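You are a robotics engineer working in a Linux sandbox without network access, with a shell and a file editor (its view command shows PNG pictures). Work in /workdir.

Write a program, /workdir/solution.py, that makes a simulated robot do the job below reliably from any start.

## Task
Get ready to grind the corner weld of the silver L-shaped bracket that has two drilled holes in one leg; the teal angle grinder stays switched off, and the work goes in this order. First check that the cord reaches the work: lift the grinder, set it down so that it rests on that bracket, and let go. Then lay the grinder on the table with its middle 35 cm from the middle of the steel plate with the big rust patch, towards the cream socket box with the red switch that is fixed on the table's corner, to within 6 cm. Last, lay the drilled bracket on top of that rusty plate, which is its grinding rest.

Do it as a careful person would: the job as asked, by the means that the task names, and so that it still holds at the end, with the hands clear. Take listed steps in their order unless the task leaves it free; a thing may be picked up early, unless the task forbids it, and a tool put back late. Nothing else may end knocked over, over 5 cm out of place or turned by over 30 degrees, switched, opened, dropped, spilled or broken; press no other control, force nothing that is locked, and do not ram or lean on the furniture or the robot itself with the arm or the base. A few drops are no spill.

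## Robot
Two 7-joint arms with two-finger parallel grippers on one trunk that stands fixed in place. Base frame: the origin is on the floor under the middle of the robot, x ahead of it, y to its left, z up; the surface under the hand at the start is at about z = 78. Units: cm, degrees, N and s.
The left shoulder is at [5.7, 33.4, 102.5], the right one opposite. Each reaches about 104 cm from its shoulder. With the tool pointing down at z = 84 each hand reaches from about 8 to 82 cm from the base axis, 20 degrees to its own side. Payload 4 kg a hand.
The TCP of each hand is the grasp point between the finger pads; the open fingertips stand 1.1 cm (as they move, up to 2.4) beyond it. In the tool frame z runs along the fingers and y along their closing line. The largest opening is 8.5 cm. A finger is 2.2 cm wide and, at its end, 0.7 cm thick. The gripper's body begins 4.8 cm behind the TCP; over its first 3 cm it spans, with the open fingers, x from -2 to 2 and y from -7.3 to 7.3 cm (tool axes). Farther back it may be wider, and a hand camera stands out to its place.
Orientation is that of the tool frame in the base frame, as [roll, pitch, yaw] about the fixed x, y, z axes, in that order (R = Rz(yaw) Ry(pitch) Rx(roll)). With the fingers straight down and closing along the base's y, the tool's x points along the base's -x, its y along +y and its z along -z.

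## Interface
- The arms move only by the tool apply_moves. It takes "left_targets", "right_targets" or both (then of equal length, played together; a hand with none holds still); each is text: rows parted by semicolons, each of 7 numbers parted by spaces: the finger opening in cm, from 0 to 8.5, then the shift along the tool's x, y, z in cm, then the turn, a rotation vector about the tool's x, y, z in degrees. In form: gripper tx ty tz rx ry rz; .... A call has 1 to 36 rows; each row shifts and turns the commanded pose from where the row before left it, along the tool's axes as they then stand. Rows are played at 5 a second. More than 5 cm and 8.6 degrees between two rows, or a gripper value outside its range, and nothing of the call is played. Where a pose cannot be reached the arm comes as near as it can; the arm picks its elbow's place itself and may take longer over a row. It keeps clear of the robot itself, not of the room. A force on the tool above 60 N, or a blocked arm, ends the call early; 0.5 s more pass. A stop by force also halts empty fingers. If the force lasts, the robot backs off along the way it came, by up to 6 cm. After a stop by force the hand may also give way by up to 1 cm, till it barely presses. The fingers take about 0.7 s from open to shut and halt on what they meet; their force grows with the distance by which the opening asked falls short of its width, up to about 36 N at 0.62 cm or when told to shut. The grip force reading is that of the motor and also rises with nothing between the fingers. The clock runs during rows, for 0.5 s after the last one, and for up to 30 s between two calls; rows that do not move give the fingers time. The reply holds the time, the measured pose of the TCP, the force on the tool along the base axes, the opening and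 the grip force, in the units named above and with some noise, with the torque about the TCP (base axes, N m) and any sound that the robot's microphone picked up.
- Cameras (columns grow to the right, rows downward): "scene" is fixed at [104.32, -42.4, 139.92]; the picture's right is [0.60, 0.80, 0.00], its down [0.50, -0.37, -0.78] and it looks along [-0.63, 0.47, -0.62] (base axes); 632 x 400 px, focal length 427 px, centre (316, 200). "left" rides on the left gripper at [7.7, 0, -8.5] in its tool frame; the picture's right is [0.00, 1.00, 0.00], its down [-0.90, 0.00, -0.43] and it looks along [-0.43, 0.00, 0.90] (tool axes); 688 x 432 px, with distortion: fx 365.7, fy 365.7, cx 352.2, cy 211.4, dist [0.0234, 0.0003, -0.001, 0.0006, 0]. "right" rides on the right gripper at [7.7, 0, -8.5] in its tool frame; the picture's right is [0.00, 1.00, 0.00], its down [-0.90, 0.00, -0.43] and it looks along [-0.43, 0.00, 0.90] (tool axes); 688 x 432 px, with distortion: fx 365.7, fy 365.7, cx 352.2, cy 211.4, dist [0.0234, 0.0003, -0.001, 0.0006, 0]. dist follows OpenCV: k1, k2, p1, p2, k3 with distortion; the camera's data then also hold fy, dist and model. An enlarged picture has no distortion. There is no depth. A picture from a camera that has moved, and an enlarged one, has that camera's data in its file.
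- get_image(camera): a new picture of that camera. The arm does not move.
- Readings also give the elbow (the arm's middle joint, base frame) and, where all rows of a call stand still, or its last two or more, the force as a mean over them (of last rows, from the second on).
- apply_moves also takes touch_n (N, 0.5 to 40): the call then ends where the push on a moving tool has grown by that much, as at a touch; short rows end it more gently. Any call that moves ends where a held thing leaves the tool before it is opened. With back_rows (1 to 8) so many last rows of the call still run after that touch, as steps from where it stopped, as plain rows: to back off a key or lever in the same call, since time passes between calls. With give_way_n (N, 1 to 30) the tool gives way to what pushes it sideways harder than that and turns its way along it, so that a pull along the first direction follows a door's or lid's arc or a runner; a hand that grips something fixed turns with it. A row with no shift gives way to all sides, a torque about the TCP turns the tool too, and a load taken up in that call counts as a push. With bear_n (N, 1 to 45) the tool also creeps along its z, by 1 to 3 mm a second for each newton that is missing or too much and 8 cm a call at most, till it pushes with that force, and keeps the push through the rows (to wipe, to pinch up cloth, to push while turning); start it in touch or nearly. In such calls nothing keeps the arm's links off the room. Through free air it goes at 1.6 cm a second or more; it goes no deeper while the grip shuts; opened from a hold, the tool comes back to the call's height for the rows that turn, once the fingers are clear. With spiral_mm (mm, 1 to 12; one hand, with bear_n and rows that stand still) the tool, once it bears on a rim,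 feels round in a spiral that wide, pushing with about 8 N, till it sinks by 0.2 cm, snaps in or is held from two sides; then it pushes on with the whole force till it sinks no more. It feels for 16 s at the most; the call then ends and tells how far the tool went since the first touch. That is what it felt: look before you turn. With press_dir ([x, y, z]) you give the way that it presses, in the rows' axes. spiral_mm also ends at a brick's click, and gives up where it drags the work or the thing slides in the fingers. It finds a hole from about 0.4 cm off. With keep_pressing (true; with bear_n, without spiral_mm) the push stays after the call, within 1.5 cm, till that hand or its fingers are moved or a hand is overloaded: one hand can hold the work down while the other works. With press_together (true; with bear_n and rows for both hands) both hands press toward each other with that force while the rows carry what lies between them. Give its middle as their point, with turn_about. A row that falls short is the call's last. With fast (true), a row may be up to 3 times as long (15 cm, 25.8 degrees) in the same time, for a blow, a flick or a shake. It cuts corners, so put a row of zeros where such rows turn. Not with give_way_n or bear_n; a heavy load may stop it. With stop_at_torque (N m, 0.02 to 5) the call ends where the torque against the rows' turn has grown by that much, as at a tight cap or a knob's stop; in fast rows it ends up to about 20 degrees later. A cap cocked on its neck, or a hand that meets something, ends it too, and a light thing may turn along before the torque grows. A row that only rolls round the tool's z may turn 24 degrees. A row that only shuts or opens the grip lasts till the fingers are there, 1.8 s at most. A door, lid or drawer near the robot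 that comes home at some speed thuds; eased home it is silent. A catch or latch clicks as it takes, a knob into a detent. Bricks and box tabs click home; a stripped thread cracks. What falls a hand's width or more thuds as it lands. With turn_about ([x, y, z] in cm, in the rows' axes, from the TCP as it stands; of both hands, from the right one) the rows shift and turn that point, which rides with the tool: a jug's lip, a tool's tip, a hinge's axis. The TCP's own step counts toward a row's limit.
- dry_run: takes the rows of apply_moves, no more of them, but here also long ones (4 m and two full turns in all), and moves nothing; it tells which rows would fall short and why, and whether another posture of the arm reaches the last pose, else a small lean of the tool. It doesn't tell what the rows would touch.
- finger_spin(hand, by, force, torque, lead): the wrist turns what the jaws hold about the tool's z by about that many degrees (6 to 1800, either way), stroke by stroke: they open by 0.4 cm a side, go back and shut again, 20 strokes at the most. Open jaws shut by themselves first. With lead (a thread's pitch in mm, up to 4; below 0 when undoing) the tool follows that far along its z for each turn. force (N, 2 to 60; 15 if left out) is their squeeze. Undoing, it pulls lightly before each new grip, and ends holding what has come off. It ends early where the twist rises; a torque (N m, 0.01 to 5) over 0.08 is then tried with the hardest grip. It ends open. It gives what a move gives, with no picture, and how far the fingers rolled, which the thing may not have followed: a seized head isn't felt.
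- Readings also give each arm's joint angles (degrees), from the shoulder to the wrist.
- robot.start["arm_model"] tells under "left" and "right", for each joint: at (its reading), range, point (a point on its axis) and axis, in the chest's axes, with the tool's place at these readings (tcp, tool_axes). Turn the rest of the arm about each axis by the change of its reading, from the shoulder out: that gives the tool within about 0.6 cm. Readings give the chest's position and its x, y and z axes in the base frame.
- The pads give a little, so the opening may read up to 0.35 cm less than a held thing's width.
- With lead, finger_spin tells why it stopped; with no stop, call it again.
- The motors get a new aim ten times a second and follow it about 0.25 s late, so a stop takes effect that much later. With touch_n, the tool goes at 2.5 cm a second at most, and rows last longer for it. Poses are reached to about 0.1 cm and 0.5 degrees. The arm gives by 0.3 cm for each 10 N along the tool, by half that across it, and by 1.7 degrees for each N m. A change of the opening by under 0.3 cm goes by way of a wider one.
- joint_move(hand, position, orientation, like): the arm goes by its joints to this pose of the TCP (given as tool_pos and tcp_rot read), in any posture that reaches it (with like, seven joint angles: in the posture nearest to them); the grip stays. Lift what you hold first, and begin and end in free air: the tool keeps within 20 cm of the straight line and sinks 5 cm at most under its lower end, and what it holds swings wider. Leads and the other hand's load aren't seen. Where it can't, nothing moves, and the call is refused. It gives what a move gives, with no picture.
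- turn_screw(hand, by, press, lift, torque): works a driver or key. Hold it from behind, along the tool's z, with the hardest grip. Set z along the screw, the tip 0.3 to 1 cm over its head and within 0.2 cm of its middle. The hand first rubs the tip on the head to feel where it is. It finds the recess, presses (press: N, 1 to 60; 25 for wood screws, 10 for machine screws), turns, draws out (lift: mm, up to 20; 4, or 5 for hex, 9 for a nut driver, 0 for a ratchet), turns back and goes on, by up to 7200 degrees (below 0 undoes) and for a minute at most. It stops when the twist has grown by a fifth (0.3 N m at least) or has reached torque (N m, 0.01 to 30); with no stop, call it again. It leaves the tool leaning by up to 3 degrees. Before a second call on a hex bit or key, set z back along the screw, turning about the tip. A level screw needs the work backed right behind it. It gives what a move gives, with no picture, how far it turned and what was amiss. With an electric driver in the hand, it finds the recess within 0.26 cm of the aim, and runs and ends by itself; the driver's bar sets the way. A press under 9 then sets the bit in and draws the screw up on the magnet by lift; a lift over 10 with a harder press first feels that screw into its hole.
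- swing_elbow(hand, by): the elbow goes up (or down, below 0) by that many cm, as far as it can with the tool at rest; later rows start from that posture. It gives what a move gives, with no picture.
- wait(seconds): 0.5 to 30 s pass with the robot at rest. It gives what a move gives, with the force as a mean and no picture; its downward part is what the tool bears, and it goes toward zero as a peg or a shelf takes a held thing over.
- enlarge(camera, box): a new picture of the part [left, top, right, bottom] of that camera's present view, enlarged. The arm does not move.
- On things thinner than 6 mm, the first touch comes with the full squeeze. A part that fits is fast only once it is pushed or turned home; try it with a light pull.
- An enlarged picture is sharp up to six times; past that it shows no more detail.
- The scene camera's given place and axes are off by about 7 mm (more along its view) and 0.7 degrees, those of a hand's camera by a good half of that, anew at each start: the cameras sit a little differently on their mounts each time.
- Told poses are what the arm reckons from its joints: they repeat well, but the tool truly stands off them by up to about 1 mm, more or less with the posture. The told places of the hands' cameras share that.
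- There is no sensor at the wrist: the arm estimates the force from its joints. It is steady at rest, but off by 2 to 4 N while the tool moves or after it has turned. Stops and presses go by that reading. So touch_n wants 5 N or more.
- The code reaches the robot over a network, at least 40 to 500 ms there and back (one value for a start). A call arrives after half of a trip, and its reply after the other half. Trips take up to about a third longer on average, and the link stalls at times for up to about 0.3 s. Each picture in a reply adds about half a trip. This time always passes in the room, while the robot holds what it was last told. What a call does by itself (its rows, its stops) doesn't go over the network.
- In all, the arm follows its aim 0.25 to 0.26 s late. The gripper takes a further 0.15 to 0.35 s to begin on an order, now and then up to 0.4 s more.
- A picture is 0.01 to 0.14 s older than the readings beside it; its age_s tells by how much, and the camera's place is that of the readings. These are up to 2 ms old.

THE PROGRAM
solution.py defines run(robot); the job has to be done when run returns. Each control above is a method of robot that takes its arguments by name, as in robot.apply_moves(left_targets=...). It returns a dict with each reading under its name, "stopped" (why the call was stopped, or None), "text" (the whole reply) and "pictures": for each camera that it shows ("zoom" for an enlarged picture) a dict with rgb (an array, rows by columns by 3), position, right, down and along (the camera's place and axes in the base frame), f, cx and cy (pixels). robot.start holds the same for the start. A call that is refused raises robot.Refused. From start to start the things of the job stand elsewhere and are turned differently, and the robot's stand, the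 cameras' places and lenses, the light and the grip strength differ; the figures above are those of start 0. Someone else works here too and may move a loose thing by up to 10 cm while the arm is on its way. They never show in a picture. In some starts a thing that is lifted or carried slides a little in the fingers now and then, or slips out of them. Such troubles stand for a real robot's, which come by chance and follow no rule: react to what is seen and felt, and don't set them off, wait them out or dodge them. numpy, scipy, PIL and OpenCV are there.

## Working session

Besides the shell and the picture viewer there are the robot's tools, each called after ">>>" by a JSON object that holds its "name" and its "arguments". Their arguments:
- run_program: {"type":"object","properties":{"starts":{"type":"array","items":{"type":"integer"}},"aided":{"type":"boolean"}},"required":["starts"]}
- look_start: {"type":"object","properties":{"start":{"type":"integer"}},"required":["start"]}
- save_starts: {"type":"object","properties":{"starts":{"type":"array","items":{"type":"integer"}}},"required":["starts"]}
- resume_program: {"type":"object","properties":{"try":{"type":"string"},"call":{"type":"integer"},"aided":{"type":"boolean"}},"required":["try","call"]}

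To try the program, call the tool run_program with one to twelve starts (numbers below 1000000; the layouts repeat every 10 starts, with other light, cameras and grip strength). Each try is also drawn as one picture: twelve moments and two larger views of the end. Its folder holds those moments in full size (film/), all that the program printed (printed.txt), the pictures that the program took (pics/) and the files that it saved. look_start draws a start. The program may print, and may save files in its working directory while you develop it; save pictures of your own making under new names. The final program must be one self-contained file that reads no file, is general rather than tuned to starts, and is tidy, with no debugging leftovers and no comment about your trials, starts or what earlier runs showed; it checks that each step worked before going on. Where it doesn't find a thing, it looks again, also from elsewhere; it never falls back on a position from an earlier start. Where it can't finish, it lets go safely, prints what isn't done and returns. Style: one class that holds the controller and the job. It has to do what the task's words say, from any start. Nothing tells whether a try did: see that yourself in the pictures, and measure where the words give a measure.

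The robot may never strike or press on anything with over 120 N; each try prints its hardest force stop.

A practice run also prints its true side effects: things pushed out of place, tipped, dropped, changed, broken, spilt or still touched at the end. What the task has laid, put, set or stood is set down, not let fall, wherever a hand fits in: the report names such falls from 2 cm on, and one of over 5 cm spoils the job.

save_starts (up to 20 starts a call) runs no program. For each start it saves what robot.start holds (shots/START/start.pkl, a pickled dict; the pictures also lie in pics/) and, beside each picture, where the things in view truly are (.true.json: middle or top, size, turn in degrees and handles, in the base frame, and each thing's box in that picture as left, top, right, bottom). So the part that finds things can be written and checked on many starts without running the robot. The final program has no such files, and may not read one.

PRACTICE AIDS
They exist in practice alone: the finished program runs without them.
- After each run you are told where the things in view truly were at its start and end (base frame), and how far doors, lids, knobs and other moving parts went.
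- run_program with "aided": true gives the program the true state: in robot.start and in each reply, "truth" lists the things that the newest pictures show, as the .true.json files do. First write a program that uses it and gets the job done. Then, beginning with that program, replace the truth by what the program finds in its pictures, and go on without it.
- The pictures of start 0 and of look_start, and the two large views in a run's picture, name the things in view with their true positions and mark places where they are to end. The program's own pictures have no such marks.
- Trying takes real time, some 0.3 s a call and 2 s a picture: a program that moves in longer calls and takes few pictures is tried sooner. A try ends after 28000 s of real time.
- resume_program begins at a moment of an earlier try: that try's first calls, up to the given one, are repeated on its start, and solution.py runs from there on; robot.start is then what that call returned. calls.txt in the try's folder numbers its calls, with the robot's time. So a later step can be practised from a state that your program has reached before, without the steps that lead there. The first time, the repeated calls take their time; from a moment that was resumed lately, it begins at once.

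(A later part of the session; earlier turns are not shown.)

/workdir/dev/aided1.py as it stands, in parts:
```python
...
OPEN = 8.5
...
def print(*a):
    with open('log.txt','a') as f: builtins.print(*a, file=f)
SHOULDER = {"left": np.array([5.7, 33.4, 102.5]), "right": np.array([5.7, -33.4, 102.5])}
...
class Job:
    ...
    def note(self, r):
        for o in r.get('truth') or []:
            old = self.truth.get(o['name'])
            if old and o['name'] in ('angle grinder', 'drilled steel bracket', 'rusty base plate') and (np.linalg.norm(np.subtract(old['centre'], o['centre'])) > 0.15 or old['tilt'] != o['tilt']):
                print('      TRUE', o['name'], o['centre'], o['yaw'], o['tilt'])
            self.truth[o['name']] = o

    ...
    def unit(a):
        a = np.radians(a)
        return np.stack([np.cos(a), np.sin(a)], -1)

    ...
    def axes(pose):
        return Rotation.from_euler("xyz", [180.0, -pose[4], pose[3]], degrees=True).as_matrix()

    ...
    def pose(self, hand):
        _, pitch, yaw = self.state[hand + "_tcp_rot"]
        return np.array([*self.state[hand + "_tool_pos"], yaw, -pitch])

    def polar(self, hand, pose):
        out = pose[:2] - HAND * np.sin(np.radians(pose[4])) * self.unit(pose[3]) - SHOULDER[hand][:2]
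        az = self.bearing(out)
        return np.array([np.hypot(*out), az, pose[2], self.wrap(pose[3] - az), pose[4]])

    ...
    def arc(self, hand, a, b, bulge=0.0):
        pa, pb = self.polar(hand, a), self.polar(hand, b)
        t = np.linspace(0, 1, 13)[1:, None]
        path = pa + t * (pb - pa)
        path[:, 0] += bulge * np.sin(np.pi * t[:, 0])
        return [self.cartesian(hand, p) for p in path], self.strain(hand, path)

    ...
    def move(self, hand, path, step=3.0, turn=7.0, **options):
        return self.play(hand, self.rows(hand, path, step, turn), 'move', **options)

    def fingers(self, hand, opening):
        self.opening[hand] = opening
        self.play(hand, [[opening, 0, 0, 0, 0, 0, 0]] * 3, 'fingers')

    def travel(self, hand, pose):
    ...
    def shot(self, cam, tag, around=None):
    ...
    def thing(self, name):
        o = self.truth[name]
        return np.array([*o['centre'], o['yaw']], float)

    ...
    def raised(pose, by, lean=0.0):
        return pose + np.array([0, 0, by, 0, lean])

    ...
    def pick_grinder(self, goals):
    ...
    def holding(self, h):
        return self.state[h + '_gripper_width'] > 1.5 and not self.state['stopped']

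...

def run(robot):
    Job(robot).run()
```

View /workdir/pics/a.png

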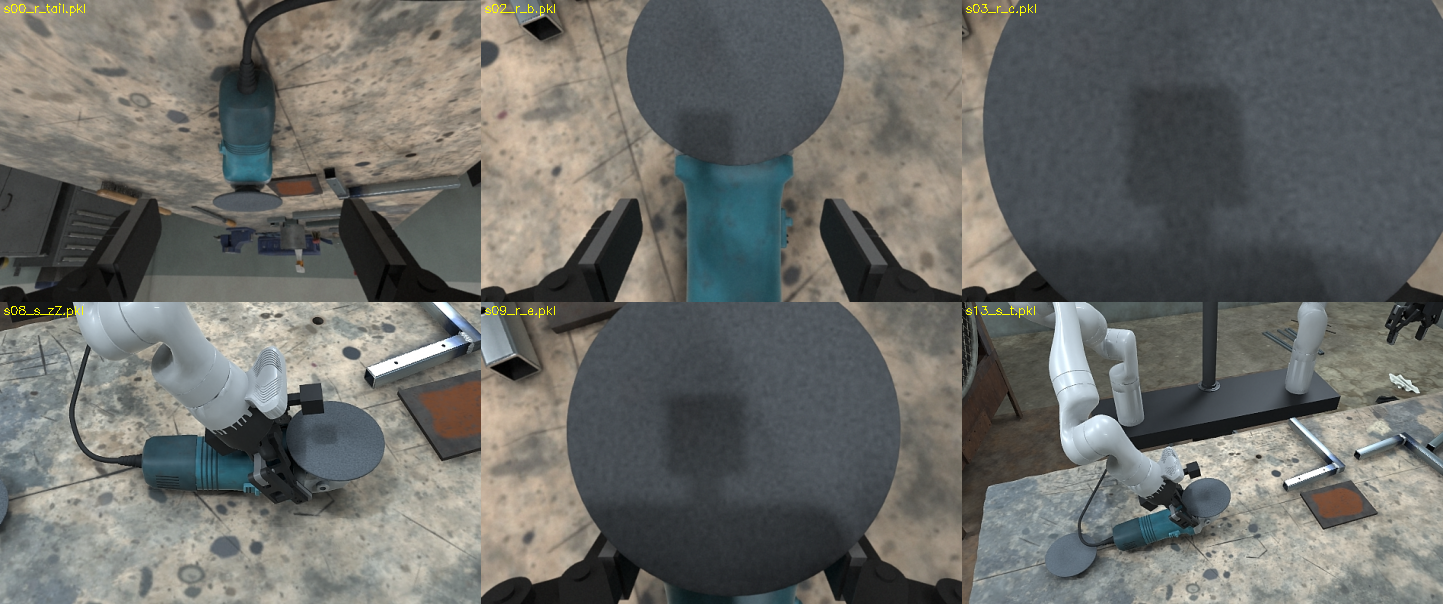

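```bash
cd /workdir; python3 - <<'EOF'
s=open('dev/aided1.py').read()
s=s[:s.index('def run(robot)')]+'''
def run(robot):
    j = Job(robot); h='right'
    j.shot = lambda *a: None
    j.move('left', [np.array([40, 40, 110, 180, 0.])])
    g = j.thing('angle grinder')
    if g[0] < 40:
        lean = j.pick_grinder([g]); log = j.log; note = j.note
        j.log = j.note = lambda *a: None
        for yaw, x0 in ((135, 50), (90, 58), (45, 64), (10, 68)):
            j.move(h, j.arc(h, j.pose(h), np.array([x0, -28, 87, yaw, 34]))[0], 1.5, 4)
            for x in range(x0, 95, 2):
                j.move(h, [np.array([x, -28, 85, yaw, 34])], 0.7); z0 = j.pose(h)[2]
                ok = j.move(h, [np.array([x, -28, 87.5, yaw, 34])], 0.7)
                print('LIM', yaw, z0, np.round(j.pose(h), 1), j.state['right_elbow'], j.state['right_joint angles'][:2], j.state['right_contact_force'][2], j.state['right_ft_torque'][:2], ok)
                if not ok or j.pose(h)[2] < 85.5: break
            p = j.pose(h); p[0] = x0
            j.move(h, [p, j.raised(p, 87 - p[2])], 0.7)
        return
    for x, lean, z in [(-1.0, 30, 80.55)] * 3 + [(7.3, 37, 81.4)] * 2:
        g = j.thing('angle grinder'); print('=== grip', x)
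        p = np.array([*(g[:2] + x*j.unit(g[3])), z, g[3], lean])
        back = np.array([*(-j.axes(p)[:,2]), 0, 0])
        log = j.log; j.log = lambda *a: None
        j.travel(h, p + 18*back)
        j.move(h, [p + 8*back])
        j.move(h, [p], 0.4, touch_n=8)
        j.fingers(h, 0)
        for up in (1.5, 3, 5):
            j.move(h, [j.raised(p, up)], 0.5)
        j.log = log
        j.move(h, [j.raised(p, 5) + [-5, 0, 0, 20, 0], j.raised(p, 5)], 1.5, 4)
        j.state = robot.wait(seconds=10); j.note(j.state)
        j.log = lambda *a: None
        if j.holding(h): j.move(h, [p], 0.4, touch_n=18)
        j.fingers(h, OPEN)
        j.move(h, [j.pose(h) + 15*back]); j.log = log
'''
open('solution.py','w').write(s)
EOF
```

```text
(no output)
```

>>> {"name": "run_program", "arguments": {"starts": [4,8], "aided": true}}

```text
start 4: the program ran to its end; ended at 193 s after 61 calls; force stops 0; side effects: none; picture: runs/012_start4/film.png
truly, at the start (base frame, cm): angle grinder middle [65.0, -21.5, 81.3], turned 70.0 degrees; drilled steel bracket middle [43.5, 10.0, 79.3], turned -83.0 degrees; work table top [70.0, 5.0, 78.0], turned -90.0 degrees; rusty base plate middle [64.6, 12.7, 78.4], turned -90.0 degrees; weld spatter middle [47.9, 35.9, 78.1], turned -130.0 degrees; fine grinding disc middle [60.0, -55.0, 78.9], turned -90.0 degrees; steel bracket middle [60.7, 39.1, 79.3], turned -83.0 degrees; coarse grinding disc middle [68.9, -10.8, 86.3], turned 70.0 degrees; weld spatter middle [46.1, 48.5, 78.1], turned -170.0 degrees
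truly, at the end (base frame, cm): angle grinder middle [65.2, -20.8, 81.3], turned 70.0 degrees; drilled steel bracket middle [43.5, 10.0, 79.3], turned -83.0 degrees; work table top [70.0, 5.0, 78.0], turned -90.0 degrees; rusty base plate middle [64.6, 12.7, 78.4], turned -90.0 degrees; grinder switch middle [69.1, -19.8, 81.0], slid to -0.0 (shut 0.0, open 1.0); coarse grinding disc middle [69.1, -10.0, 86.3], turned 70.0 degrees; weld spatter middle [47.9, 35.9, 78.1], turned -130.0 degrees; weld spatter middle [46.1, 48.5, 78.1], turned -170.0 degrees; steel bracket middle [60.7, 39.1, 79.3], turned -83.0 degrees; fine grinding disc middle [60.0, -55.0, 78.9], turned -90.0 degrees; steel bracket middle [61.9, 63.9, 79.3], turned -70.0 degrees
truly, parts that move: grinder switch slides from 0 (shut) to 10 (open) mm: -0 at the start, -0 to 0.4 on the way, -0 at the end

start 8: the program ran to its end; ended at 284 s after 164 calls; force stops 0; side effects: none; picture: runs/012_start8/film.png
truly, at the start (base frame, cm): angle grinder middle [28.7, -29.3, 81.3], turned 84.0 degrees; drilled steel bracket middle [33.5, 15.0, 79.3], turned -83.0 degrees; work table top [60.0, 10.0, 78.0], turned -90.0 degrees; rusty base plate middle [57.5, 8.8, 78.4], turned -90.0 degrees; coarse grinding disc middle [30.0, -17.9, 86.3], turned 84.0 degrees; grinder switch middle [32.3, -27.5, 81.0], slid to -0.0 (shut 0.0, open 1.0); steel bracket middle [50.7, 44.1, 79.3], turned -83.0 degrees; fine grinding disc middle [50.0, -50.0, 78.9], turned -90.0 degrees; fibre sanding disc middle [73.2, -48.2, 78.2], turned -60.0 degrees
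truly, at the end (base frame, cm): angle grinder middle [38.9, -30.7, 81.3], turned 83.0 degrees; drilled steel bracket middle [33.5, 15.0, 79.3], turned -83.0 degrees; work table top [60.0, 10.0, 78.0], turned -90.0 degrees; rusty base plate middle [57.5, 8.8, 78.4], turned -90.0 degrees; small bolt middle [83.5, -40.0, 78.4], turned -90.0 degrees; fibre sanding disc middle [73.2, -48.2, 78.2], turned -60.0 degrees; fibre sanding disc middle [74.0, -49.1, 78.4], turned -20.0 degrees; small bolt middle [87.5, -40.0, 78.4], turned -90.0 degrees; grinder switch middle [42.5, -28.9, 81.0], slid to -0.0 (shut 0.0, open 1.0); coarse grinding disc middle [40.2, -19.3, 86.3], turned 83.0 degrees; fine grinding disc middle [50.0, -50.0, 78.9], turned -90.0 degrees; steel bracket middle [50.7, 44.1, 79.3], turned -83.0 degrees; steel bracket middle [52.0, 68.9, 79.3], turned -70.0 degrees
truly, parts that move: grinder switch slides from 0 (shut) to 10 (open) mm: -0 at the start, -0 to -0 on the way, -0 at the end
```

```bash
cd /workdir; tail -n +2 runs/012_start4/log.txt | cut -c1-150 | sed 's/TRUE angle grinder//'; grep LIM runs/012_start8/log.txt
```

```text
=== grip -1.0
       [64.7, -21.1, 81.7] 70.0 1
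       [65.1, -21.6, 84.0] 70.0 4
       [65.0, -21.4, 85.9] 71.0 3
       [64.9, -21.4, 85.5] 71.0 4
t 31.1 move r [ 64.6 -22.5  85.5  70.1  29.9] [1.1, -0.6, -19.4] 6.12 16.4 [-15  46 -19  85 -22  44  88]  []
       [65.1, -21.4, 81.6] 71.0 1
       [65.1, -21.4, 81.3] 71.0 2
=== grip -1.0
       [64.7, -21.2, 81.7] 72.0 1
       [65.0, -21.4, 84.0] 71.0 4
       [65.0, -21.3, 85.6] 72.0 3
       [65.0, -21.4, 84.4] 72.0 18
t 66.5 move r [ 64.7 -22.4  85.9  71.5  31.3] [-1.0, -0.3, -12.7] 6.12 17.0 [-17  47 -20  84 -22  45  90]  [('heard', 'click, click, click, click')]
       [65.0, -21.3, 84.4] 72.0 17
       [65.2, -21.1, 81.4] 72.0 1
       [65.2, -21.2, 81.3] 72.0 2
=== grip -1.0
       [64.9, -20.9, 81.7] 72.0 1
       [65.2, -21.1, 83.9] 72.0 4
       [65.2, -21.0, 85.8] 72.0 3
       [65.1, -21.0, 84.4] 72.0 15
t 101.8 move r [ 64.9 -22.2  85.5  72.7  30.2] [-1.1, -2.3, -15.9] 6.12 15.5 [-14  47 -18  84 -23  45  91]  []
       [65.2, -21.1, 84.4] 72.0 17
       [65.3, -21.0, 81.3] 72.0 2
=== grip 7.3
       [65.0, -20.9, 81.8] 72.0 6
       [65.2, -21.0, 83.7] 72.0 8
       [65.3, -20.9, 85.8] 72.0 6
       [65.3, -21.1, 85.7] 73.0 7
t 136.6 move r [ 67.6 -14.2  86.5  72.8  37.1] [-2.8, 1.2, -18.5] 7.59 19.6 [-14  52 -27  80 -21  41  86]  []
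       [65.2, -20.9, 81.4] 72.0 3
       [65.3, -20.9, 81.3] 71.0 2
=== grip 7.3
       [65.1, -20.7, 81.9] 72.0 7
       [65.3, -21.1, 84.2] 71.0 5
       [65.2, -21.0, 85.8] 71.0 6
t 173.5 move r [ 67.6 -14.   86.4  71.5  36.9] [-1.7, 0.3, -17.6] 7.59 20.3 [-13  51 -27  80 -21  40  84]  []
       [65.3, -20.9, 81.4] 70.0 4
       [65.2, -20.8, 81.3] 70.0 2
LIM 135 84.91 [ 50.1 -28.   87.5 134.8  33.8] [35.79, -44.61, 129.79] [-20.1, 49.8] 2.0 [-0.17, 0.1] True
LIM 135 84.97 [ 52.  -28.   87.6 135.3  33.9] [37.09, -44.02, 128.71] [-18.5, 51.8] 2.7 [-0.34, 0.13] True
LIM 135 84.92 [ 54.  -28.   87.5 134.8  33.8] [38.19, -43.79, 127.3] [-17.6, 54.2] 1.3 [-0.18, 0.34] True
LIM 135 84.94 [ 56.  -28.1  87.6 134.7  34.3] [39.59, -43.6, 125.62] [-16.6, 57.1] 1.8 [-0.47, 0.08] True
LIM 135 84.95 [ 58.  -27.9  87.6 135.4  33.9] [40.8, -42.99, 123.89] [-15.1, 59.7] 0.1 [-0.18, 0.26] True
LIM 135 84.87 [ 60.1 -28.   87.6 134.9  34. ] [42.13, -42.51, 121.91] [-13.8, 62.9] 1.1 [-0.19, 0.29] True
LIM 135 84.94 [ 62.  -28.   87.6 134.9  34. ] [43.41, -41.81, 119.59] [-12.3, 66.3] 2.9 [-0.26, 0.05] True
LIM 135 84.93 [ 64.  -28.1  87.6 134.9  34. ] [45.0, -40.71, 116.39] [-10.3, 71.0] 2.5 [-0.48, 0.17] True
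LIM 135 84.98 [ 66.  -28.   87.5 134.9  33.9] [46.88, -38.61, 110.78] [-7.0, 79.0] 0.9 [-0.27, 0.22] True
LIM 135 86.37 [ 66.6 -27.9  86.4 135.3  33.7] [47.1, -38.29, 109.5] [-6.6, 80.7] 3.0 [-0.26, 0.16] True
LIM 135 86.35 [ 66.7 -28.   86.4 135.4  33.2] [47.11, -38.38, 109.8] [-6.7, 80.2] 1.9 [-0.47, 0.24] True
LIM 135 86.35 [ 66.7 -27.9  86.3 135.4  33.2] [47.1, -38.32, 109.51] [-6.5, 80.7] 1.2 [-0.48, 0.31] True
LIM 135 86.34 [ 66.8 -28.   86.4 134.9  33.2] [47.11, -38.4, 109.51] [-6.6, 80.7] 1.8 [-0.17, 0.2] True
LIM 135 86.35 [ 66.9 -28.   86.4 134.9  33.1] [47.19, -38.3, 109.2] [-6.5, 81.1] 2.5 [-0.16, 0.07] True
LIM 135 86.34 [ 67.  -27.9  86.4 135.   32.6] [47.0, -38.52, 110.11] [-6.8, 79.9] 2.2 [-0.38, 0.02] True
LIM 135 86.33 [ 67.  -27.9  86.3 135.   32.6] [47.0, -38.52, 110.11] [-6.8, 79.9] 2.2 [-0.34, 0.11] True
LIM 135 86.26 [ 67.1 -27.9  86.3 135.   32.6] [47.21, -38.19, 109.19] [-6.3, 81.1] 2.4 [-0.11, 0.04] True
LIM 135 86.29 [ 67.1 -27.9  86.3 135.   32.6] [47.21, -38.19, 109.19] [-6.3, 81.1] 1.9 [-0.12, 0.08] True
LIM 135 86.2 [ 67.3 -27.9  86.2 135.   32.5] [47.29, -38.11, 108.99] [-6.2, 81.4] 2.3 [-0.12, -0.13] True
LIM 135 86.22 [ 67.3 -27.9  86.2 135.   32.5] [47.29, -38.11, 108.99] [-6.2, 81.4] 2.6 [-0.15, -0.14] True
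LIM 135 86.22 [ 67.3 -27.9  86.2 135.   32.5] [47.29, -38.11, 108.99] [-6.2, 81.4] 2.7 [-0.23, -0.11] True
LIM 135 86.22 [ 67.3 -27.9  86.2 135.   32.5] [47.29, -38.11, 108.99] [-6.2, 81.4] 2.3 [-0.18, -0.05] True
LIM 135 86.22 [ 67.3 -27.9  86.2 135.   32.5] [47.29, -38.11, 108.99] [-6.2, 81.4] 2.4 [-0.28, 0.0] True
LIM 90 84.98 [ 58.  -28.   87.5  90.1  34. ] [32.61, -46.71, 132.11] [-26.1, 45.6] 1.4 [0.25, -0.06] True
LIM 90 84.9 [ 60.  -28.   87.6  90.2  33.8] [34.0, -46.41, 130.91] [-24.5, 47.9] 0.0 [0.19, 0.3] True
LIM 90 84.95 [ 62.  -28.   87.5  89.8  34.3] [35.21, -46.1, 129.79] [-23.1, 49.9] -0.7 [0.2, 0.08] True
LIM 90 84.99 [ 64.  -28.1  87.6  90.2  33.8] [36.59, -45.7, 128.39] [-21.6, 52.2] 1.2 [0.09, 0.05] True
LIM 90 84.98 [ 66.  -28.   87.6  90.2  33.8] [37.78, -45.39, 127.01] [-20.3, 54.6] 1.4 [-0.14, 0.26] True
LIM 90 84.96 [ 68.  -28.   87.5  90.2  33.8] [39.13, -45.1, 125.5] [-19.2, 57.2] 1.2 [0.04, 0.16] True
LIM 90 84.95 [ 70.  -28.1  87.6  89.7  33.8] [40.3, -44.71, 123.8] [-18.0, 59.8] 2.3 [-0.11, 0.03] True
LIM 90 84.96 [ 72.  -28.   87.5  90.4  34.2] [41.7, -44.42, 121.61] [-16.8, 63.2] -0.3 [0.1, 0.2] True
LIM 90 84.97 [ 74.  -28.   87.6  89.7  33.8] [43.1, -43.59, 119.32] [-15.1, 66.7] -0.8 [0.28, -0.04] True
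LIM 90 84.93 [ 76.  -28.1  87.5  90.4  34.3] [44.71, -42.8, 115.69] [-13.4, 72.0] -0.1 [0.27, 0.08] True
LIM 90 85.01 [ 77.9 -28.   87.5  89.9  34.1] [46.8, -40.7, 109.2] [-10.0, 81.0] 1.0 [0.15, -0.01] True
LIM 90 87.43 [ 78.  -28.   87.5  89.9  34.2] [46.91, -40.79, 108.89] [-10.0, 81.4] 1.8 [-0.17, 0.15] True
LIM 90 87.25 [ 78.2 -27.9  87.3  89.9  34.1] [46.91, -40.7, 108.78] [-9.9, 81.6] 0.9 [-0.01, 0.1] True
LIM 90 87.19 [ 78.5 -27.9  87.2  89.9  34.1] [46.9, -40.7, 108.7] [-9.8, 81.7] 0.6 [0.23, 0.13] True
LIM 90 87.02 [ 78.7 -27.8  87.   89.9  34.1] [46.92, -40.59, 108.59] [-9.8, 81.7] -0.8 [0.39, 0.03] True
LIM 90 87.03 [ 78.9 -27.8  87.   89.9  34.1] [46.92, -40.59, 108.59] [-9.8, 81.8] -0.4 [0.3, -0.07] True
LIM 90 86.93 [ 79.2 -27.8  87.   90.2  33.8] [46.91, -40.5, 108.59] [-9.6, 81.7] -0.1 [0.29, -0.19] True
LIM 90 86.81 [ 79.4 -27.8  86.8  89.7  33.8] [47.0, -40.49, 108.59] [-9.6, 81.8] 0.3 [-0.11, 0.0] True
LIM 90 86.8 [ 79.7 -27.7  86.8  90.   33.6] [46.89, -40.39, 108.69] [-9.5, 81.6] -0.3 [0.06, -0.15] True
LIM 45 85.04 [ 64.  -27.9  87.5  45.   33.7] [30.3, -40.19, 136.09] [-15.3, 37.2] -0.8 [0.22, -0.17] True
LIM 45 85.0 [ 65.9 -28.   87.5  44.9  34.1] [31.4, -40.22, 135.28] [-14.8, 38.9] -1.6 [0.46, -0.36] True
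LIM 45 84.86 [ 68.  -28.   87.7  44.9  34.2] [32.39, -39.89, 134.48] [-13.4, 40.6] -0.3 [0.32, -0.22] True
LIM 45 84.88 [ 70.  -28.   87.5  45.   33.7] [33.81, -38.59, 133.59] [-10.4, 42.4] -0.1 [0.34, -0.25] True
LIM 45 85.07 [ 71.9 -28.   87.5  45.3  34.1] [35.01, -38.71, 132.41] [-10.1, 44.7] 0.6 [0.37, 0.05] True
LIM 45 84.96 [ 73.9 -28.   87.6  44.7  34. ] [36.11, -38.3, 131.39] [-9.0, 46.6] 0.2 [0.33, -0.2] True
LIM 45 84.99 [ 76.  -28.1  87.4  44.8  34. ] [37.41, -38.1, 130.11] [-8.3, 49.1] -2.9 [0.51, -0.33] True
LIM 45 84.99 [ 78.  -28.   87.6  45.3  33.6] [38.61, -37.7, 128.69] [-7.3, 51.5] -1.0 [0.24, -0.21] True
LIM 45 85.02 [ 79.9 -28.   87.5  44.7  34.1] [39.71, -37.39, 127.3] [-6.5, 53.8] -0.9 [0.51, -0.03] True
LIM 45 84.96 [ 82.  -27.9  87.6  45.2  34.1] [40.99, -37.18, 125.39] [-6.0, 57.0] -0.8 [0.35, -0.28] True
LIM 45 84.95 [ 83.9 -28.   87.5  45.   34.2] [42.1, -37.11, 123.79] [-5.6, 59.6] -1.7 [0.39, -0.46] True
LIM 45 85.04 [ 86.  -28.1  87.5  45.1  34.1] [43.51, -37.2, 121.0] [-5.5, 63.8] -1.7 [0.48, -0.4] True
LIM 45 84.95 [ 87.9 -28.   87.6  45.1  33.9] [44.71, -37.02, 118.5] [-5.0, 67.6] -1.8 [0.35, -0.23] True
LIM 45 84.91 [ 90.  -27.9  87.5  45.2  34.2] [46.51, -37.29, 113.19] [-5.3, 75.1] 0.3 [0.33, -0.11] True
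LIM 45 85.98 [ 91.1 -27.9  86.5  45.2  34.4] [47.4, -37.6, 108.61] [-5.5, 81.5] -0.8 [0.57, -0.12] True
LIM 45 86.41 [ 91.3 -28.   86.4  45.2  34.6] [47.41, -37.59, 108.21] [-5.6, 82.0] -1.3 [0.31, -0.07] True
LIM 10 85.03 [ 68.  -28.1  87.5   9.9  34. ] [30.2, -29.4, 136.7] [9.8, 35.4] -2.1 [0.47, -0.34] True
LIM 10 84.9 [ 70.  -28.   87.6   9.6  34.1] [31.22, -28.1, 135.8] [12.2, 37.4] 0.7 [0.53, -0.09] True
LIM 10 84.93 [ 72.  -28.   87.6  10.   33.8] [32.3, -27.1, 134.8] [13.9, 39.6] -0.8 [0.12, -0.16] True
LIM 10 85.01 [ 73.9 -28.   87.5   9.7  34.1] [33.49, -27.01, 133.78] [13.4, 41.7] 0.0 [0.39, -0.21] True
LIM 10 84.89 [ 76.  -28.   87.5  10.   33.9] [34.61, -26.21, 132.57] [14.4, 44.0] -0.3 [0.23, -0.38] True
LIM 10 84.96 [ 78.  -28.   87.6  10.   34. ] [35.79, -25.7, 131.3] [14.8, 46.4] -0.5 [0.31, -0.28] True
LIM 10 84.99 [ 80.  -28.   87.5   9.9  33.9] [36.9, -25.51, 130.01] [14.8, 48.8] -0.2 [0.35, -0.43] True
LIM 10 84.98 [ 82.  -28.   87.5  10.2  34.1] [38.1, -25.5, 128.6] [14.2, 51.3] -2.0 [0.45, -0.45] True
LIM 10 85.07 [ 84.  -28.   87.5   9.9  33.9] [39.31, -24.72, 126.8] [15.0, 54.3] 0.1 [0.23, -0.24] True
LIM 10 84.93 [ 86.  -28.   87.6  10.4  34. ] [40.49, -25.08, 125.2] [13.9, 56.9] -0.4 [0.38, -0.19] True
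LIM 10 84.94 [ 88.  -27.9  87.5  10.1  34.2] [41.7, -25.6, 123.38] [12.7, 59.7] -1.0 [0.54, -0.43] True
LIM 10 84.95 [ 90.  -27.9  87.5  10.2  34.1] [43.0, -26.2, 121.29] [11.4, 63.0] 0.2 [0.39, -0.35] True
LIM 10 84.94 [ 92.  -28.   87.5  10.1  33.8] [44.29, -26.42, 118.6] [10.7, 67.0] 0.7 [0.26, -0.02] True
LIM 10 84.97 [ 94.  -28.   87.5   9.8  34. ] [45.71, -28.2, 115.49] [7.9, 71.5] -0.8 [0.36, -0.36] True
```

```bash
cd /workdir; grep -v LIM runs/012_start8/log.txt | cut -c1-130; echo; grep -v zoom runs/009_start8/printed.txt | sed -n 9,16p | cut -c1-130
python3 - <<'EOF'
s=open('dev/aided1.py').read()
s=s[:s.index('def run(robot)')]+'''
def run(robot):
    j = Job(robot); h='right'
    j.move('left', [np.array([40, 40, 110, 180, 0.])])
    for k in range(3):
        j.shot('scene', 'x'); g = j.thing('angle grinder')
        p = np.array([*(g[:2] + 7.3*j.unit(g[3])), 81.4, g[3], 37])
        back = np.array([*(-j.axes(p)[:,2]), 0, 0])
        j.travel(h, p + 18*back)
        j.move(h, [p + 11*back])
    j.move(h, [p], 0.4, touch_n=8)
    j.fingers(h, 0)
    j.move(h, [j.raised(p, 6)], 0.5)
    j.log = lambda *a: None
    for yaw, x0 in ((135, 40), (90, 60), (45, 70), (15, 72)):
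        j.move(h, j.arc(h, j.pose(h), np.array([x0, -24, 88, yaw, 34]))[0], 1.5, 4); j.shot(h, 'held')
        for x in range(x0, x0+22, 2):
            note = j.note; j.note = lambda r: None
            j.move(h, [np.array([x, -24, 86, yaw, 34])], 0.7); z0 = j.pose(h)[2]
            ok = j.move(h, [np.array([x, -24, 88.5, yaw, 34])], 0.7); j.note = note
            q = j.pose(h); S = SHOULDER[h][:2]; n = np.linalg.norm
            idx = 1.98*n(np.array(j.state['right_elbow'][:2])-S) + 1.9*j.polar(h, q)[0] + 1.09*n(q[:2]-S) + 1.83*n(q[:2]-4.7*j.unit(q[3])-S)
            print('LIM', yaw, x, z0, q[2], int(idx), j.state['right_joint angles'][1:3], j.state['right_contact_force'][2], ok)
            if not ok or q[2] < 87 or not j.holding(h): break
        p = j.pose(h); p[0] = x0
        j.move(h, [p, j.raised(p, 88 - p[2])], 0.7)
'''
open('solution.py','w').write(s)
EOF
```

```text
t 2.6 move l [ 40.   40.  110.  179.9  -0.2] [-1.3, -0.5, -0.4] 8.51 0.0 [-70  15 -74  90  14  85 176]  []
lean 34 0.8796979232460137 0.8796979232460137
t 6.4 travel r [ 28.7 -29.4 102.3  84.3  24.8] [-2.3, -5.1, -3.4] 8.51 0.0 [-52  -7 -25 122 -27  76 122]  []
t 8.8 move r [ 28.4 -30.5  89.9  83.6  34.3] [-3.6, -5.8, -3.9] 8.51 0.1 [-52  16 -19 137 -34  50 143]  []
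t 13.3 move r [ 28.6 -30.6  81.8  84.   34.1] [0.2, 2.7, 0.5] 8.51 0.0 [-53  33 -22 142 -40  29 155]  []
t 15.1 move r [ 28.6 -30.6  80.8  84.2  33.8] [0.5, -3.5, 2.1] 8.51 0.0 [-53  36 -24 142 -40  26 155]  []
t 17.1 fingers r [ 28.6 -30.6  81.   84.1  33.7] [1.2, -2.6, 6.0] 6.12 44.5 [-53  35 -24 142 -40  26 155]  []
      TRUE angle grinder [28.8, -29.6, 81.3] 81.0 2
t 20.4 move r [ 28.6 -30.7  86.   84.1  38.4] [1.0, -5.4, 21.9] 4.12 43.8 [-57  28 -22 138 -35  42 151]  []

lean 34 0.8796979232460137 0.0
t 40.2 travel r [ 28.7 -29.4 102.4  84.   25. ] [-2.4, -4.3, -3.5] 8.51 0.1 [-46  -6 -20 122 -26  75 120]  []
t 43.0 move r [ 28.5 -30.6  89.8  83.7  34. ] [-4.3, -3.6, -3.5] 8.51 0.1 [-53  16 -20 137 -34  50 143]  []
t 47.8 move r [ 28.5 -30.6  81.8  84.2  34. ] [-0.5, -1.0, 1.4] 8.51 0.0 [-53  33 -22 141 -40  29 154]  []
t 50.1 move r [ 28.6 -30.6  80.8  84.2  34. ] [0.8, 0.7, 0.5] 8.51 0.1 [-54  36 -25 142 -38  26 154]  []
t 52.6 fingers r [ 28.6 -30.7  81.   84.   33.8] [0.8, 2.4, 3.1] 6.08 44.2 [-54  36 -25 142 -39  26 154]  []
      TRUE angle grinder [28.7, -29.2, 85.7] 84.0 6
t 55.8 move r [ 28.6 -30.6  85.3  84.2  37.6] [0.3, -1.4, -18.7] 6.08 44.2 [-58  29 -24 139 -35  39 150]  []
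```

>>> {"name": "run_program", "arguments": {"starts": [7,17], "aided": true}}

```text
start 7: the program ran to its end; ended at 145 s after 73 calls; force stops 0; side effects: grinder is still touched; grinder/cap is still touched; picture: runs/013_start7/film.png
truly, at the start (base frame, cm): angle grinder middle [64.9, -21.4, 81.3], turned 82.0 degrees; drilled steel bracket middle [38.5, 10.0, 79.3], turned -83.0 degrees; work table top [65.0, 5.0, 78.0], turned -90.0 degrees; rusty base plate middle [67.3, 9.8, 78.4], turned -90.0 degrees; coarse grinding disc middle [66.4, -10.1, 86.3], turned 82.0 degrees; weld spatter middle [43.0, 35.9, 78.1], turned -130.0 degrees; grinder switch middle [68.5, -19.6, 81.0], slid to -0.0 (shut 0.0, open 1.0); steel bracket middle [55.7, 39.1, 79.3], turned -83.0 degrees; weld spatter middle [41.1, 48.5, 78.1], turned -170.0 degrees
truly, at the end (base frame, cm): angle grinder middle [65.1, -25.9, 88.0], turned 14.0 degrees; drilled steel bracket middle [38.5, 10.0, 79.3], turned -83.0 degrees; work table top [65.0, 5.0, 78.0], turned -90.0 degrees; rusty base plate middle [67.3, 9.8, 78.4], turned -90.0 degrees; coarse grinding disc middle [76.1, -23.1, 93.0], turned 14.0 degrees; weld spatter middle [43.0, 35.9, 78.1], turned -130.0 degrees; steel bracket middle [55.7, 39.1, 79.3], turned -83.0 degrees; weld spatter middle [41.1, 48.5, 78.1], turned -170.0 degrees; fine grinding disc middle [55.0, -55.0, 78.9], turned -90.0 degrees; wire brush middle [101.0, 5.0, 80.0], turned -90.0 degrees; steel bracket middle [57.0, 63.9, 79.3], turned -70.0 degrees
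truly, parts that move: grinder switch slides from 0 (shut) to 10 (open) mm: -0 at the start, -0 to -0 on the way, -0 at the end

start 17: the program ran to its end; ended at 55 s after 33 calls; force stops 0; side effects: none; picture: runs/013_start17/film.png
truly, at the start (base frame, cm): angle grinder middle [64.9, -21.3, 81.3], turned 82.0 degrees; drilled steel bracket middle [38.5, 10.0, 79.3], turned -83.0 degrees; work table top [65.0, 5.0, 78.0], turned -90.0 degrees; rusty base plate middle [67.3, 9.8, 78.4], turned -90.0 degrees; coarse grinding disc middle [66.4, -10.0, 86.3], turned 82.0 degrees; grinder switch middle [68.5, -19.6, 81.0], slid to -0.0 (shut 0.0, open 1.0); weld spatter middle [42.9, 35.9, 78.1], turned -130.0 degrees; steel bracket middle [55.7, 39.1, 79.3], turned -83.0 degrees; fine grinding disc middle [55.0, -55.0, 78.9], turned -90.0 degrees; weld spatter middle [41.1, 48.5, 78.1], turned -170.0 degrees
truly, at the end (base frame, cm): angle grinder middle [64.9, -17.8, 81.3], turned 80.0 degrees; drilled steel bracket middle [38.5, 10.0, 79.3], turned -83.0 degrees; work table top [65.0, 5.0, 78.0], turned -90.0 degrees; rusty base plate middle [67.3, 9.8, 78.4], turned -90.0 degrees; grinder switch middle [68.5, -16.2, 81.0], slid to -0.0 (shut 0.0, open 1.0); coarse grinding disc middle [66.8, -6.5, 86.3], turned 80.0 degrees; small bolt middle [88.6, -45.0, 78.4], turned -90.0 degrees; fibre sanding disc middle [78.2, -53.1, 78.2], turned -60.0 degrees; weld spatter middle [42.9, 35.9, 78.1], turned -130.0 degrees; fibre sanding disc middle [79.1, -54.1, 78.4], turned -20.0 degrees; steel bracket middle [55.7, 39.1, 79.3], turned -83.0 degrees; weld spatter middle [41.1, 48.5, 78.1], turned -170.0 degrees; fibre sanding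 disc middle [76.2, -58.4, 78.1], turned -90.0 degrees; fine grinding disc middle [55.0, -55.0, 78.9], turned -90.0 degrees; steel bracket middle [56.9, 63.9, 79.3], turned -70.0 degrees
truly, parts that move: grinder switch slides from 0 (shut) to 10 (open) mm: -0 at the start, -0 to -0 on the way, -0 at the end
```

```bash
cd /workdir; for s in 7 17; do grep -E "LIM|TRUE|fingers" runs/013_start$s/log.txt | cut -c1-110; done
```

```text
t 20.0 fingers r [ 65.8 -14.2  81.5  81.9  36.8] [-0.8, 1.7, 1.4] 7.59 29.1 [-12  57 -23  78 -25  45  99]  []
      TRUE angle grinder [65.0, -21.4, 86.4] 82.0 8
      TRUE angle grinder [45.3, -29.3, 87.7] 135.0 4
LIM 135 40 86.07 88.47 251 [40.9, -34.0] -18.7 True
LIM 135 42 86.01 88.54 263 [42.6, -33.7] -18.4 True
LIM 135 44 85.91 88.54 274 [44.5, -32.8] -20.2 True
LIM 135 46 85.98 88.52 285 [46.3, -32.5] -17.5 True
LIM 135 48 85.98 88.54 297 [48.4, -32.0] -19.5 True
LIM 135 50 85.93 88.55 309 [50.6, -31.9] -19.2 True
LIM 135 52 85.95 88.56 320 [52.5, -31.3] -19.1 True
LIM 135 54 85.98 88.47 331 [54.8, -31.0] -19.3 True
LIM 135 56 85.98 88.45 343 [57.3, -30.7] -19.5 True
LIM 135 58 86.06 88.53 354 [59.8, -29.8] -19.2 True
LIM 135 60 85.94 88.48 366 [62.9, -29.7] -17.5 True
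      TRUE angle grinder [45.4, -29.4, 87.6] 135.0 4
      TRUE angle grinder [60.0, -31.5, 87.5] 90.0 4
LIM 90 60 85.89 88.48 324 [46.9, -25.1] -19.0 True
LIM 90 62 86.0 88.44 336 [49.2, -25.1] -18.7 True
LIM 90 64 86.01 88.56 348 [51.3, -24.1] -18.7 True
LIM 90 66 85.94 88.53 359 [53.4, -23.6] -17.8 True
LIM 90 68 85.92 88.55 371 [56.1, -23.3] -19.9 True
LIM 90 70 84.09 82.66 376 [64.9, -22.3] -16.4 False
      TRUE angle grinder [59.5, -30.9, 87.2] 85.0 6
      TRUE angle grinder [65.0, -29.2, 87.4] 45.0 4
LIM 45 70 86.07 88.61 338 [42.6, -17.6] -19.5 True
LIM 45 72 86.0 88.49 350 [44.5, -15.5] -19.6 True
LIM 45 74 85.98 88.48 362 [46.5, -14.7] -20.1 True
LIM 45 76 84.8 84.03 372 [52.6, -12.9] -17.1 False
      TRUE angle grinder [64.7, -28.8, 87.9] 43.0 2
      TRUE angle grinder [65.1, -26.0, 87.5] 15.0 4
LIM 15 72 86.02 88.41 334 [38.6, 2.4] -19.8 True
LIM 15 74 85.93 88.5 346 [40.6, 4.5] -17.8 True
LIM 15 76 85.84 85.49 358 [45.0, 5.6] -18.6 False
      TRUE angle grinder [65.1, -25.9, 88.0] 14.0 2
t 20.9 fingers r [ 65.9 -14.1  81.5  81.8  37.1] [-1.9, 0.6, 1.2] 7.59 22.8 [-12  57 -24  78 -24  45  98]  []
      TRUE angle grinder [64.8, -17.8, 81.3] 81.0 2
LIM 135 40 85.94 88.49 251 [40.6, -33.8] -2.4 True
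LIM 90 60 86.02 88.54 324 [47.0, -24.8] -0.9 True
LIM 45 70 85.96 88.55 338 [41.9, -12.8] -2.1 True
LIM 15 72 85.85 88.59 334 [38.6, 7.5] -1.0 True
```

```bash
cd /workdir
python3 - <<'EOF'
s=open('dev/aided1.py').read()
s=s[:s.index('def run(robot)')]+'''
def run(robot):
    j = Job(robot); h='right'
    def note(r):
        for o in r.get('truth') or []: j.truth[o['name']] = o
    j.note = note; j.log = lambda *a: None
    j.move('left', [np.array([40, 40, 110, 180, 0.])])
    def rel():
        g = j.thing('angle grinder'); q = j.pose(h)
        return '[%.0f: dx %.1f dz %.1f t%d w%.1f F%.0f%s%s]' % (j.state['time'], (q[:2]-g[:2]) @ j.unit(g[3]), q[2]-g[2], j.truth['angle grinder']['tilt'], j.state['right_gripper_width'], j.state['right_contact_force'][2], ' '+j.state['stopped'][8:80] if j.state['stopped'] else '', ' '+j.state['heard'] if j.state.get('heard') else '')
    for cyc in range(4):
        for k in range(2):
            g = j.thing('angle grinder')
            p = np.array([*(g[:2] + 7.6*j.unit(g[3])), 81.4, g[3], 36])
            back = np.array([*(-j.axes(p)[:,2]), 0, 0])
            if k == 0: j.travel(h, p + 18*back)
            j.move(h, [p + 11*back])
        j.move(h, [p], 0.4, touch_n=8)
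        j.fingers(h, 0); out = [j.state['right_grasp_force'], rel()]
        j.move(h, [j.raised(p, 1.5, -2)], 0.3); out.append(rel())
        j.move(h, [j.raised(p, 4.5, -3)], 0.5); out.append(rel()); j.shot(h, 'held')
        if j.state['right_gripper_width'] > 7:
            j.move(h, [j.raised(p, 4.5, -3) + [-12, 0, 0, 20, 0], j.raised(p, 4.5, -3)], 1.5, 4); out.append(rel()); j.shot(h, 'held')
        if j.state['right_gripper_width'] > 7: j.move(h, [p], 0.4, touch_n=18)
        print(*out)
        j.fingers(h, OPEN)
        j.move(h, [j.pose(h) + 15*back]); j.shot('scene', 'x')
'''
open('solution.py','w').write(s)
EOF
```

```text
(no output)
```

>>> {"name": "run_program", "arguments": {"starts": [17,4,14,24], "aided": true}}

```text
start 17: the program ran to its end; ended at 118 s after 57 calls; force stops 0; side effects: none; picture: runs/014_start17/film.png
truly, at the start (base frame, cm): angle grinder middle [64.9, -21.3, 81.3], turned 82.0 degrees; drilled steel bracket middle [38.5, 10.0, 79.3], turned -83.0 degrees; work table top [65.0, 5.0, 78.0], turned -90.0 degrees; rusty base plate middle [67.3, 9.8, 78.4], turned -90.0 degrees; coarse grinding disc middle [66.4, -10.0, 86.3], turned 82.0 degrees; grinder switch middle [68.5, -19.6, 81.0], slid to -0.0 (shut 0.0, open 1.0); weld spatter middle [42.9, 35.9, 78.1], turned -130.0 degrees; steel bracket middle [55.7, 39.1, 79.3], turned -83.0 degrees; fine grinding disc middle [55.0, -55.0, 78.9], turned -90.0 degrees; weld spatter middle [41.1, 48.5, 78.1], turned -170.0 degrees
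truly, at the end (base frame, cm): angle grinder middle [65.0, -21.0, 81.3], turned 82.0 degrees; drilled steel bracket middle [38.5, 10.0, 79.3], turned -83.0 degrees; work table top [65.0, 5.0, 78.0], turned -90.0 degrees; rusty base plate middle [67.3, 9.8, 78.4], turned -90.0 degrees; grinder switch middle [68.7, -19.3, 81.0], slid to -0.0 (shut 0.0, open 1.0); coarse grinding disc middle [66.7, -9.7, 86.3], turned 82.0 degrees; weld spatter middle [42.9, 35.9, 78.1], turned -130.0 degrees; steel bracket middle [55.7, 39.1, 79.3], turned -83.0 degrees; weld spatter middle [41.1, 48.5, 78.1], turned -170.0 degrees; small bolt middle [88.6, -45.0, 78.4], turned -90.0 degrees; fine grinding disc middle [55.0, -55.0, 78.9], turned -90.0 degrees; fibre sanding disc middle [78.2, -53.1, 78.2], turned -60.0 degrees; fibre sanding disc middle [79.1, -54.1, 78.4], turned -20.0 degrees; fibre sanding disc middle [76.2, -58.4, 78.1], turned -90.0 degrees; steel bracket middle [56.9, 63.9, 79.3], turned -70.0 degrees
truly, parts that move: grinder switch slides from 0 (shut) to 10 (open) mm: -0 at the start, -0 to -0 on the way, -0 at the end

start 4: the program ran to its end; ended at 126 s after 57 calls; force stops 0; side effects: none; picture: runs/014_start4/film.png
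truly, at the start (base frame, cm): angle grinder middle [65.0, -21.5, 81.3], turned 70.0 degrees; drilled steel bracket middle [43.5, 10.0, 79.3], turned -83.0 degrees; work table top [70.0, 5.0, 78.0], turned -90.0 degrees; rusty base plate middle [64.6, 12.7, 78.4], turned -90.0 degrees; weld spatter middle [47.9, 35.9, 78.1], turned -130.0 degrees; fine grinding disc middle [60.0, -55.0, 78.9], turned -90.0 degrees; steel bracket middle [60.7, 39.1, 79.3], turned -83.0 degrees; coarse grinding disc middle [68.9, -10.8, 86.3], turned 70.0 degrees; weld spatter middle [46.1, 48.5, 78.1], turned -170.0 degrees
truly, at the end (base frame, cm): angle grinder middle [65.0, -20.6, 81.3], turned 70.0 degrees; drilled steel bracket middle [43.5, 10.0, 79.3], turned -83.0 degrees; work table top [70.0, 5.0, 78.0], turned -90.0 degrees; rusty base plate middle [64.6, 12.7, 78.4], turned -90.0 degrees; grinder switch middle [68.9, -19.7, 81.0], slid to -0.0 (shut 0.0, open 1.0); coarse grinding disc middle [68.9, -9.9, 86.3], turned 70.0 degrees; weld spatter middle [47.9, 35.9, 78.1], turned -130.0 degrees; weld spatter middle [46.1, 48.5, 78.1], turned -170.0 degrees; steel bracket middle [60.7, 39.1, 79.3], turned -83.0 degrees; fine grinding disc middle [60.0, -55.0, 78.9], turned -90.0 degrees; steel bracket middle [61.9, 63.9, 79.3], turned -70.0 degrees
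truly, parts that move: grinder switch slides from 0 (shut) to 10 (open) mm: -0 at the start, -0 to -0 on the way, -0 at the end

start 14: the program ran to its end; ended at 140 s after 57 calls; force stops 0; side effects: none; picture: runs/014_start14/film.png
truly, at the start (base frame, cm): angle grinder middle [65.0, -21.6, 81.3], turned 70.0 degrees; drilled steel bracket middle [43.5, 10.0, 79.3], turned -83.0 degrees; work table top [70.0, 5.0, 78.0], turned -90.0 degrees; rusty base plate middle [64.6, 12.7, 78.4], turned -90.0 degrees; weld spatter middle [48.0, 35.9, 78.1], turned -130.0 degrees; steel bracket middle [60.7, 39.1, 79.3], turned -83.0 degrees; weld spatter middle [46.1, 48.5, 78.1], turned -170.0 degrees; coarse grinding disc middle [68.9, -10.8, 86.3], turned 70.0 degrees; grinder switch middle [68.9, -20.6, 81.0], slid to -0.0 (shut 0.0, open 1.0); spindle lock button middle [67.9, -11.0, 78.8], slid to -0.0 (shut 0.0, open 0.4)
truly, at the end (base frame, cm): angle grinder middle [65.3, -21.2, 81.3], turned 68.0 degrees; drilled steel bracket middle [43.5, 10.0, 79.3], turned -83.0 degrees; work table top [70.0, 5.0, 78.0], turned -90.0 degrees; rusty base plate middle [64.6, 12.7, 78.4], turned -90.0 degrees; grinder switch middle [69.2, -20.4, 81.0], slid to -0.0 (shut 0.0, open 1.0); coarse grinding disc middle [69.6, -10.6, 86.3], turned 68.0 degrees; spindle lock button middle [68.6, -10.7, 78.8], slid to -0.0 (shut 0.0, open 0.4); weld spatter middle [48.0, 35.9, 78.1], turned -130.0 degrees; weld spatter middle [46.1, 48.5, 78.1], turned -170.0 degrees; steel bracket middle [60.7, 39.1, 79.3], turned -83.0 degrees; fine grinding disc middle [60.0, -55.0, 78.9], turned -90.0 degrees; fibre sanding disc middle [83.2, -53.2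, 78.2], turned -60.0 degrees; fibre sanding disc middle [84.0, -54.1, 78.4], turned -20.0 degrees; fibre sanding disc middle [81.2, -58.5, 78.1], turned -90.0 degrees; steel bracket middle [62.0, 63.9, 79.3], turned -70.0 degrees
truly, parts that move: grinder switch slides from 0 (shut) to 10 (open) mm: -0 at the start, -0 to -0 on the way, -0 at the end; spindle lock button slides from 0 (shut) to 4 (open) mm: -0 at the start, -0 to -0 on the way, -0 at the end

start 24: the program ran to its end; ended at 115 s after 56 calls; force stops 0; side effects: none; picture: runs/014_start24/film.png
truly, at the start (base frame, cm): angle grinder middle [65.0, -21.6, 81.3], turned 70.0 degrees; drilled steel bracket middle [43.5, 10.0, 79.3], turned -83.0 degrees; work table top [70.0, 5.0, 78.0], turned -90.0 degrees; rusty base plate middle [64.6, 12.7, 78.4], turned -90.0 degrees; weld spatter middle [48.0, 35.9, 78.1], turned -130.0 degrees; coarse grinding disc middle [68.9, -10.8, 86.3], turned 70.0 degrees; grinder switch middle [68.9, -20.6, 81.0], slid to -0.0 (shut 0.0, open 1.0); steel bracket middle [60.7, 39.1, 79.3], turned -83.0 degrees; spindle lock button middle [67.9, -11.0, 78.8], slid to -0.0 (shut 0.0, open 0.4); weld spatter middle [46.1, 48.5, 78.1], turned -170.0 degrees; fine grinding disc middle [60.0, -55.0, 78.9], turned -90.0 degrees
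truly, at the end (base frame, cm): angle grinder middle [58.9, -17.9, 81.3], turned 78.0 degrees; drilled steel bracket middle [43.5, 10.0, 79.3], turned -83.0 degrees; work table top [70.0, 5.0, 78.0], turned -90.0 degrees; rusty base plate middle [64.6, 12.7, 78.4], turned -90.0 degrees; grinder switch middle [62.6, -16.5, 81.0], slid to -0.0 (shut 0.0, open 1.0); coarse grinding disc middle [61.3, -6.8, 86.3], turned 78.0 degrees; spindle lock button middle [60.4, -7.1, 78.8], slid to -0.0 (shut 0.0, open 0.4); weld spatter middle [48.0, 35.9, 78.1], turned -130.0 degrees; weld spatter middle [46.1, 48.5, 78.1], turned -170.0 degrees; steel bracket middle [60.7, 39.1, 79.3], turned -83.0 degrees; fine grinding disc middle [60.0, -55.0, 78.9], turned -90.0 degrees; steel bracket middle [62.0, 63.9, 79.3], turned -70.0 degrees; fibre sanding disc middle [83.2, -53.2, 78.2], turned -60.0 degrees
truly, parts that move: grinder switch slides from 0 (shut) to 10 (open) mm: -0 at the start, -0 to -0 on the way, -0 at the end; spindle lock button slides from 0 (shut) to 4 (open) mm: -0 at the start, -0 to -0 on the way, -0 at the end
```

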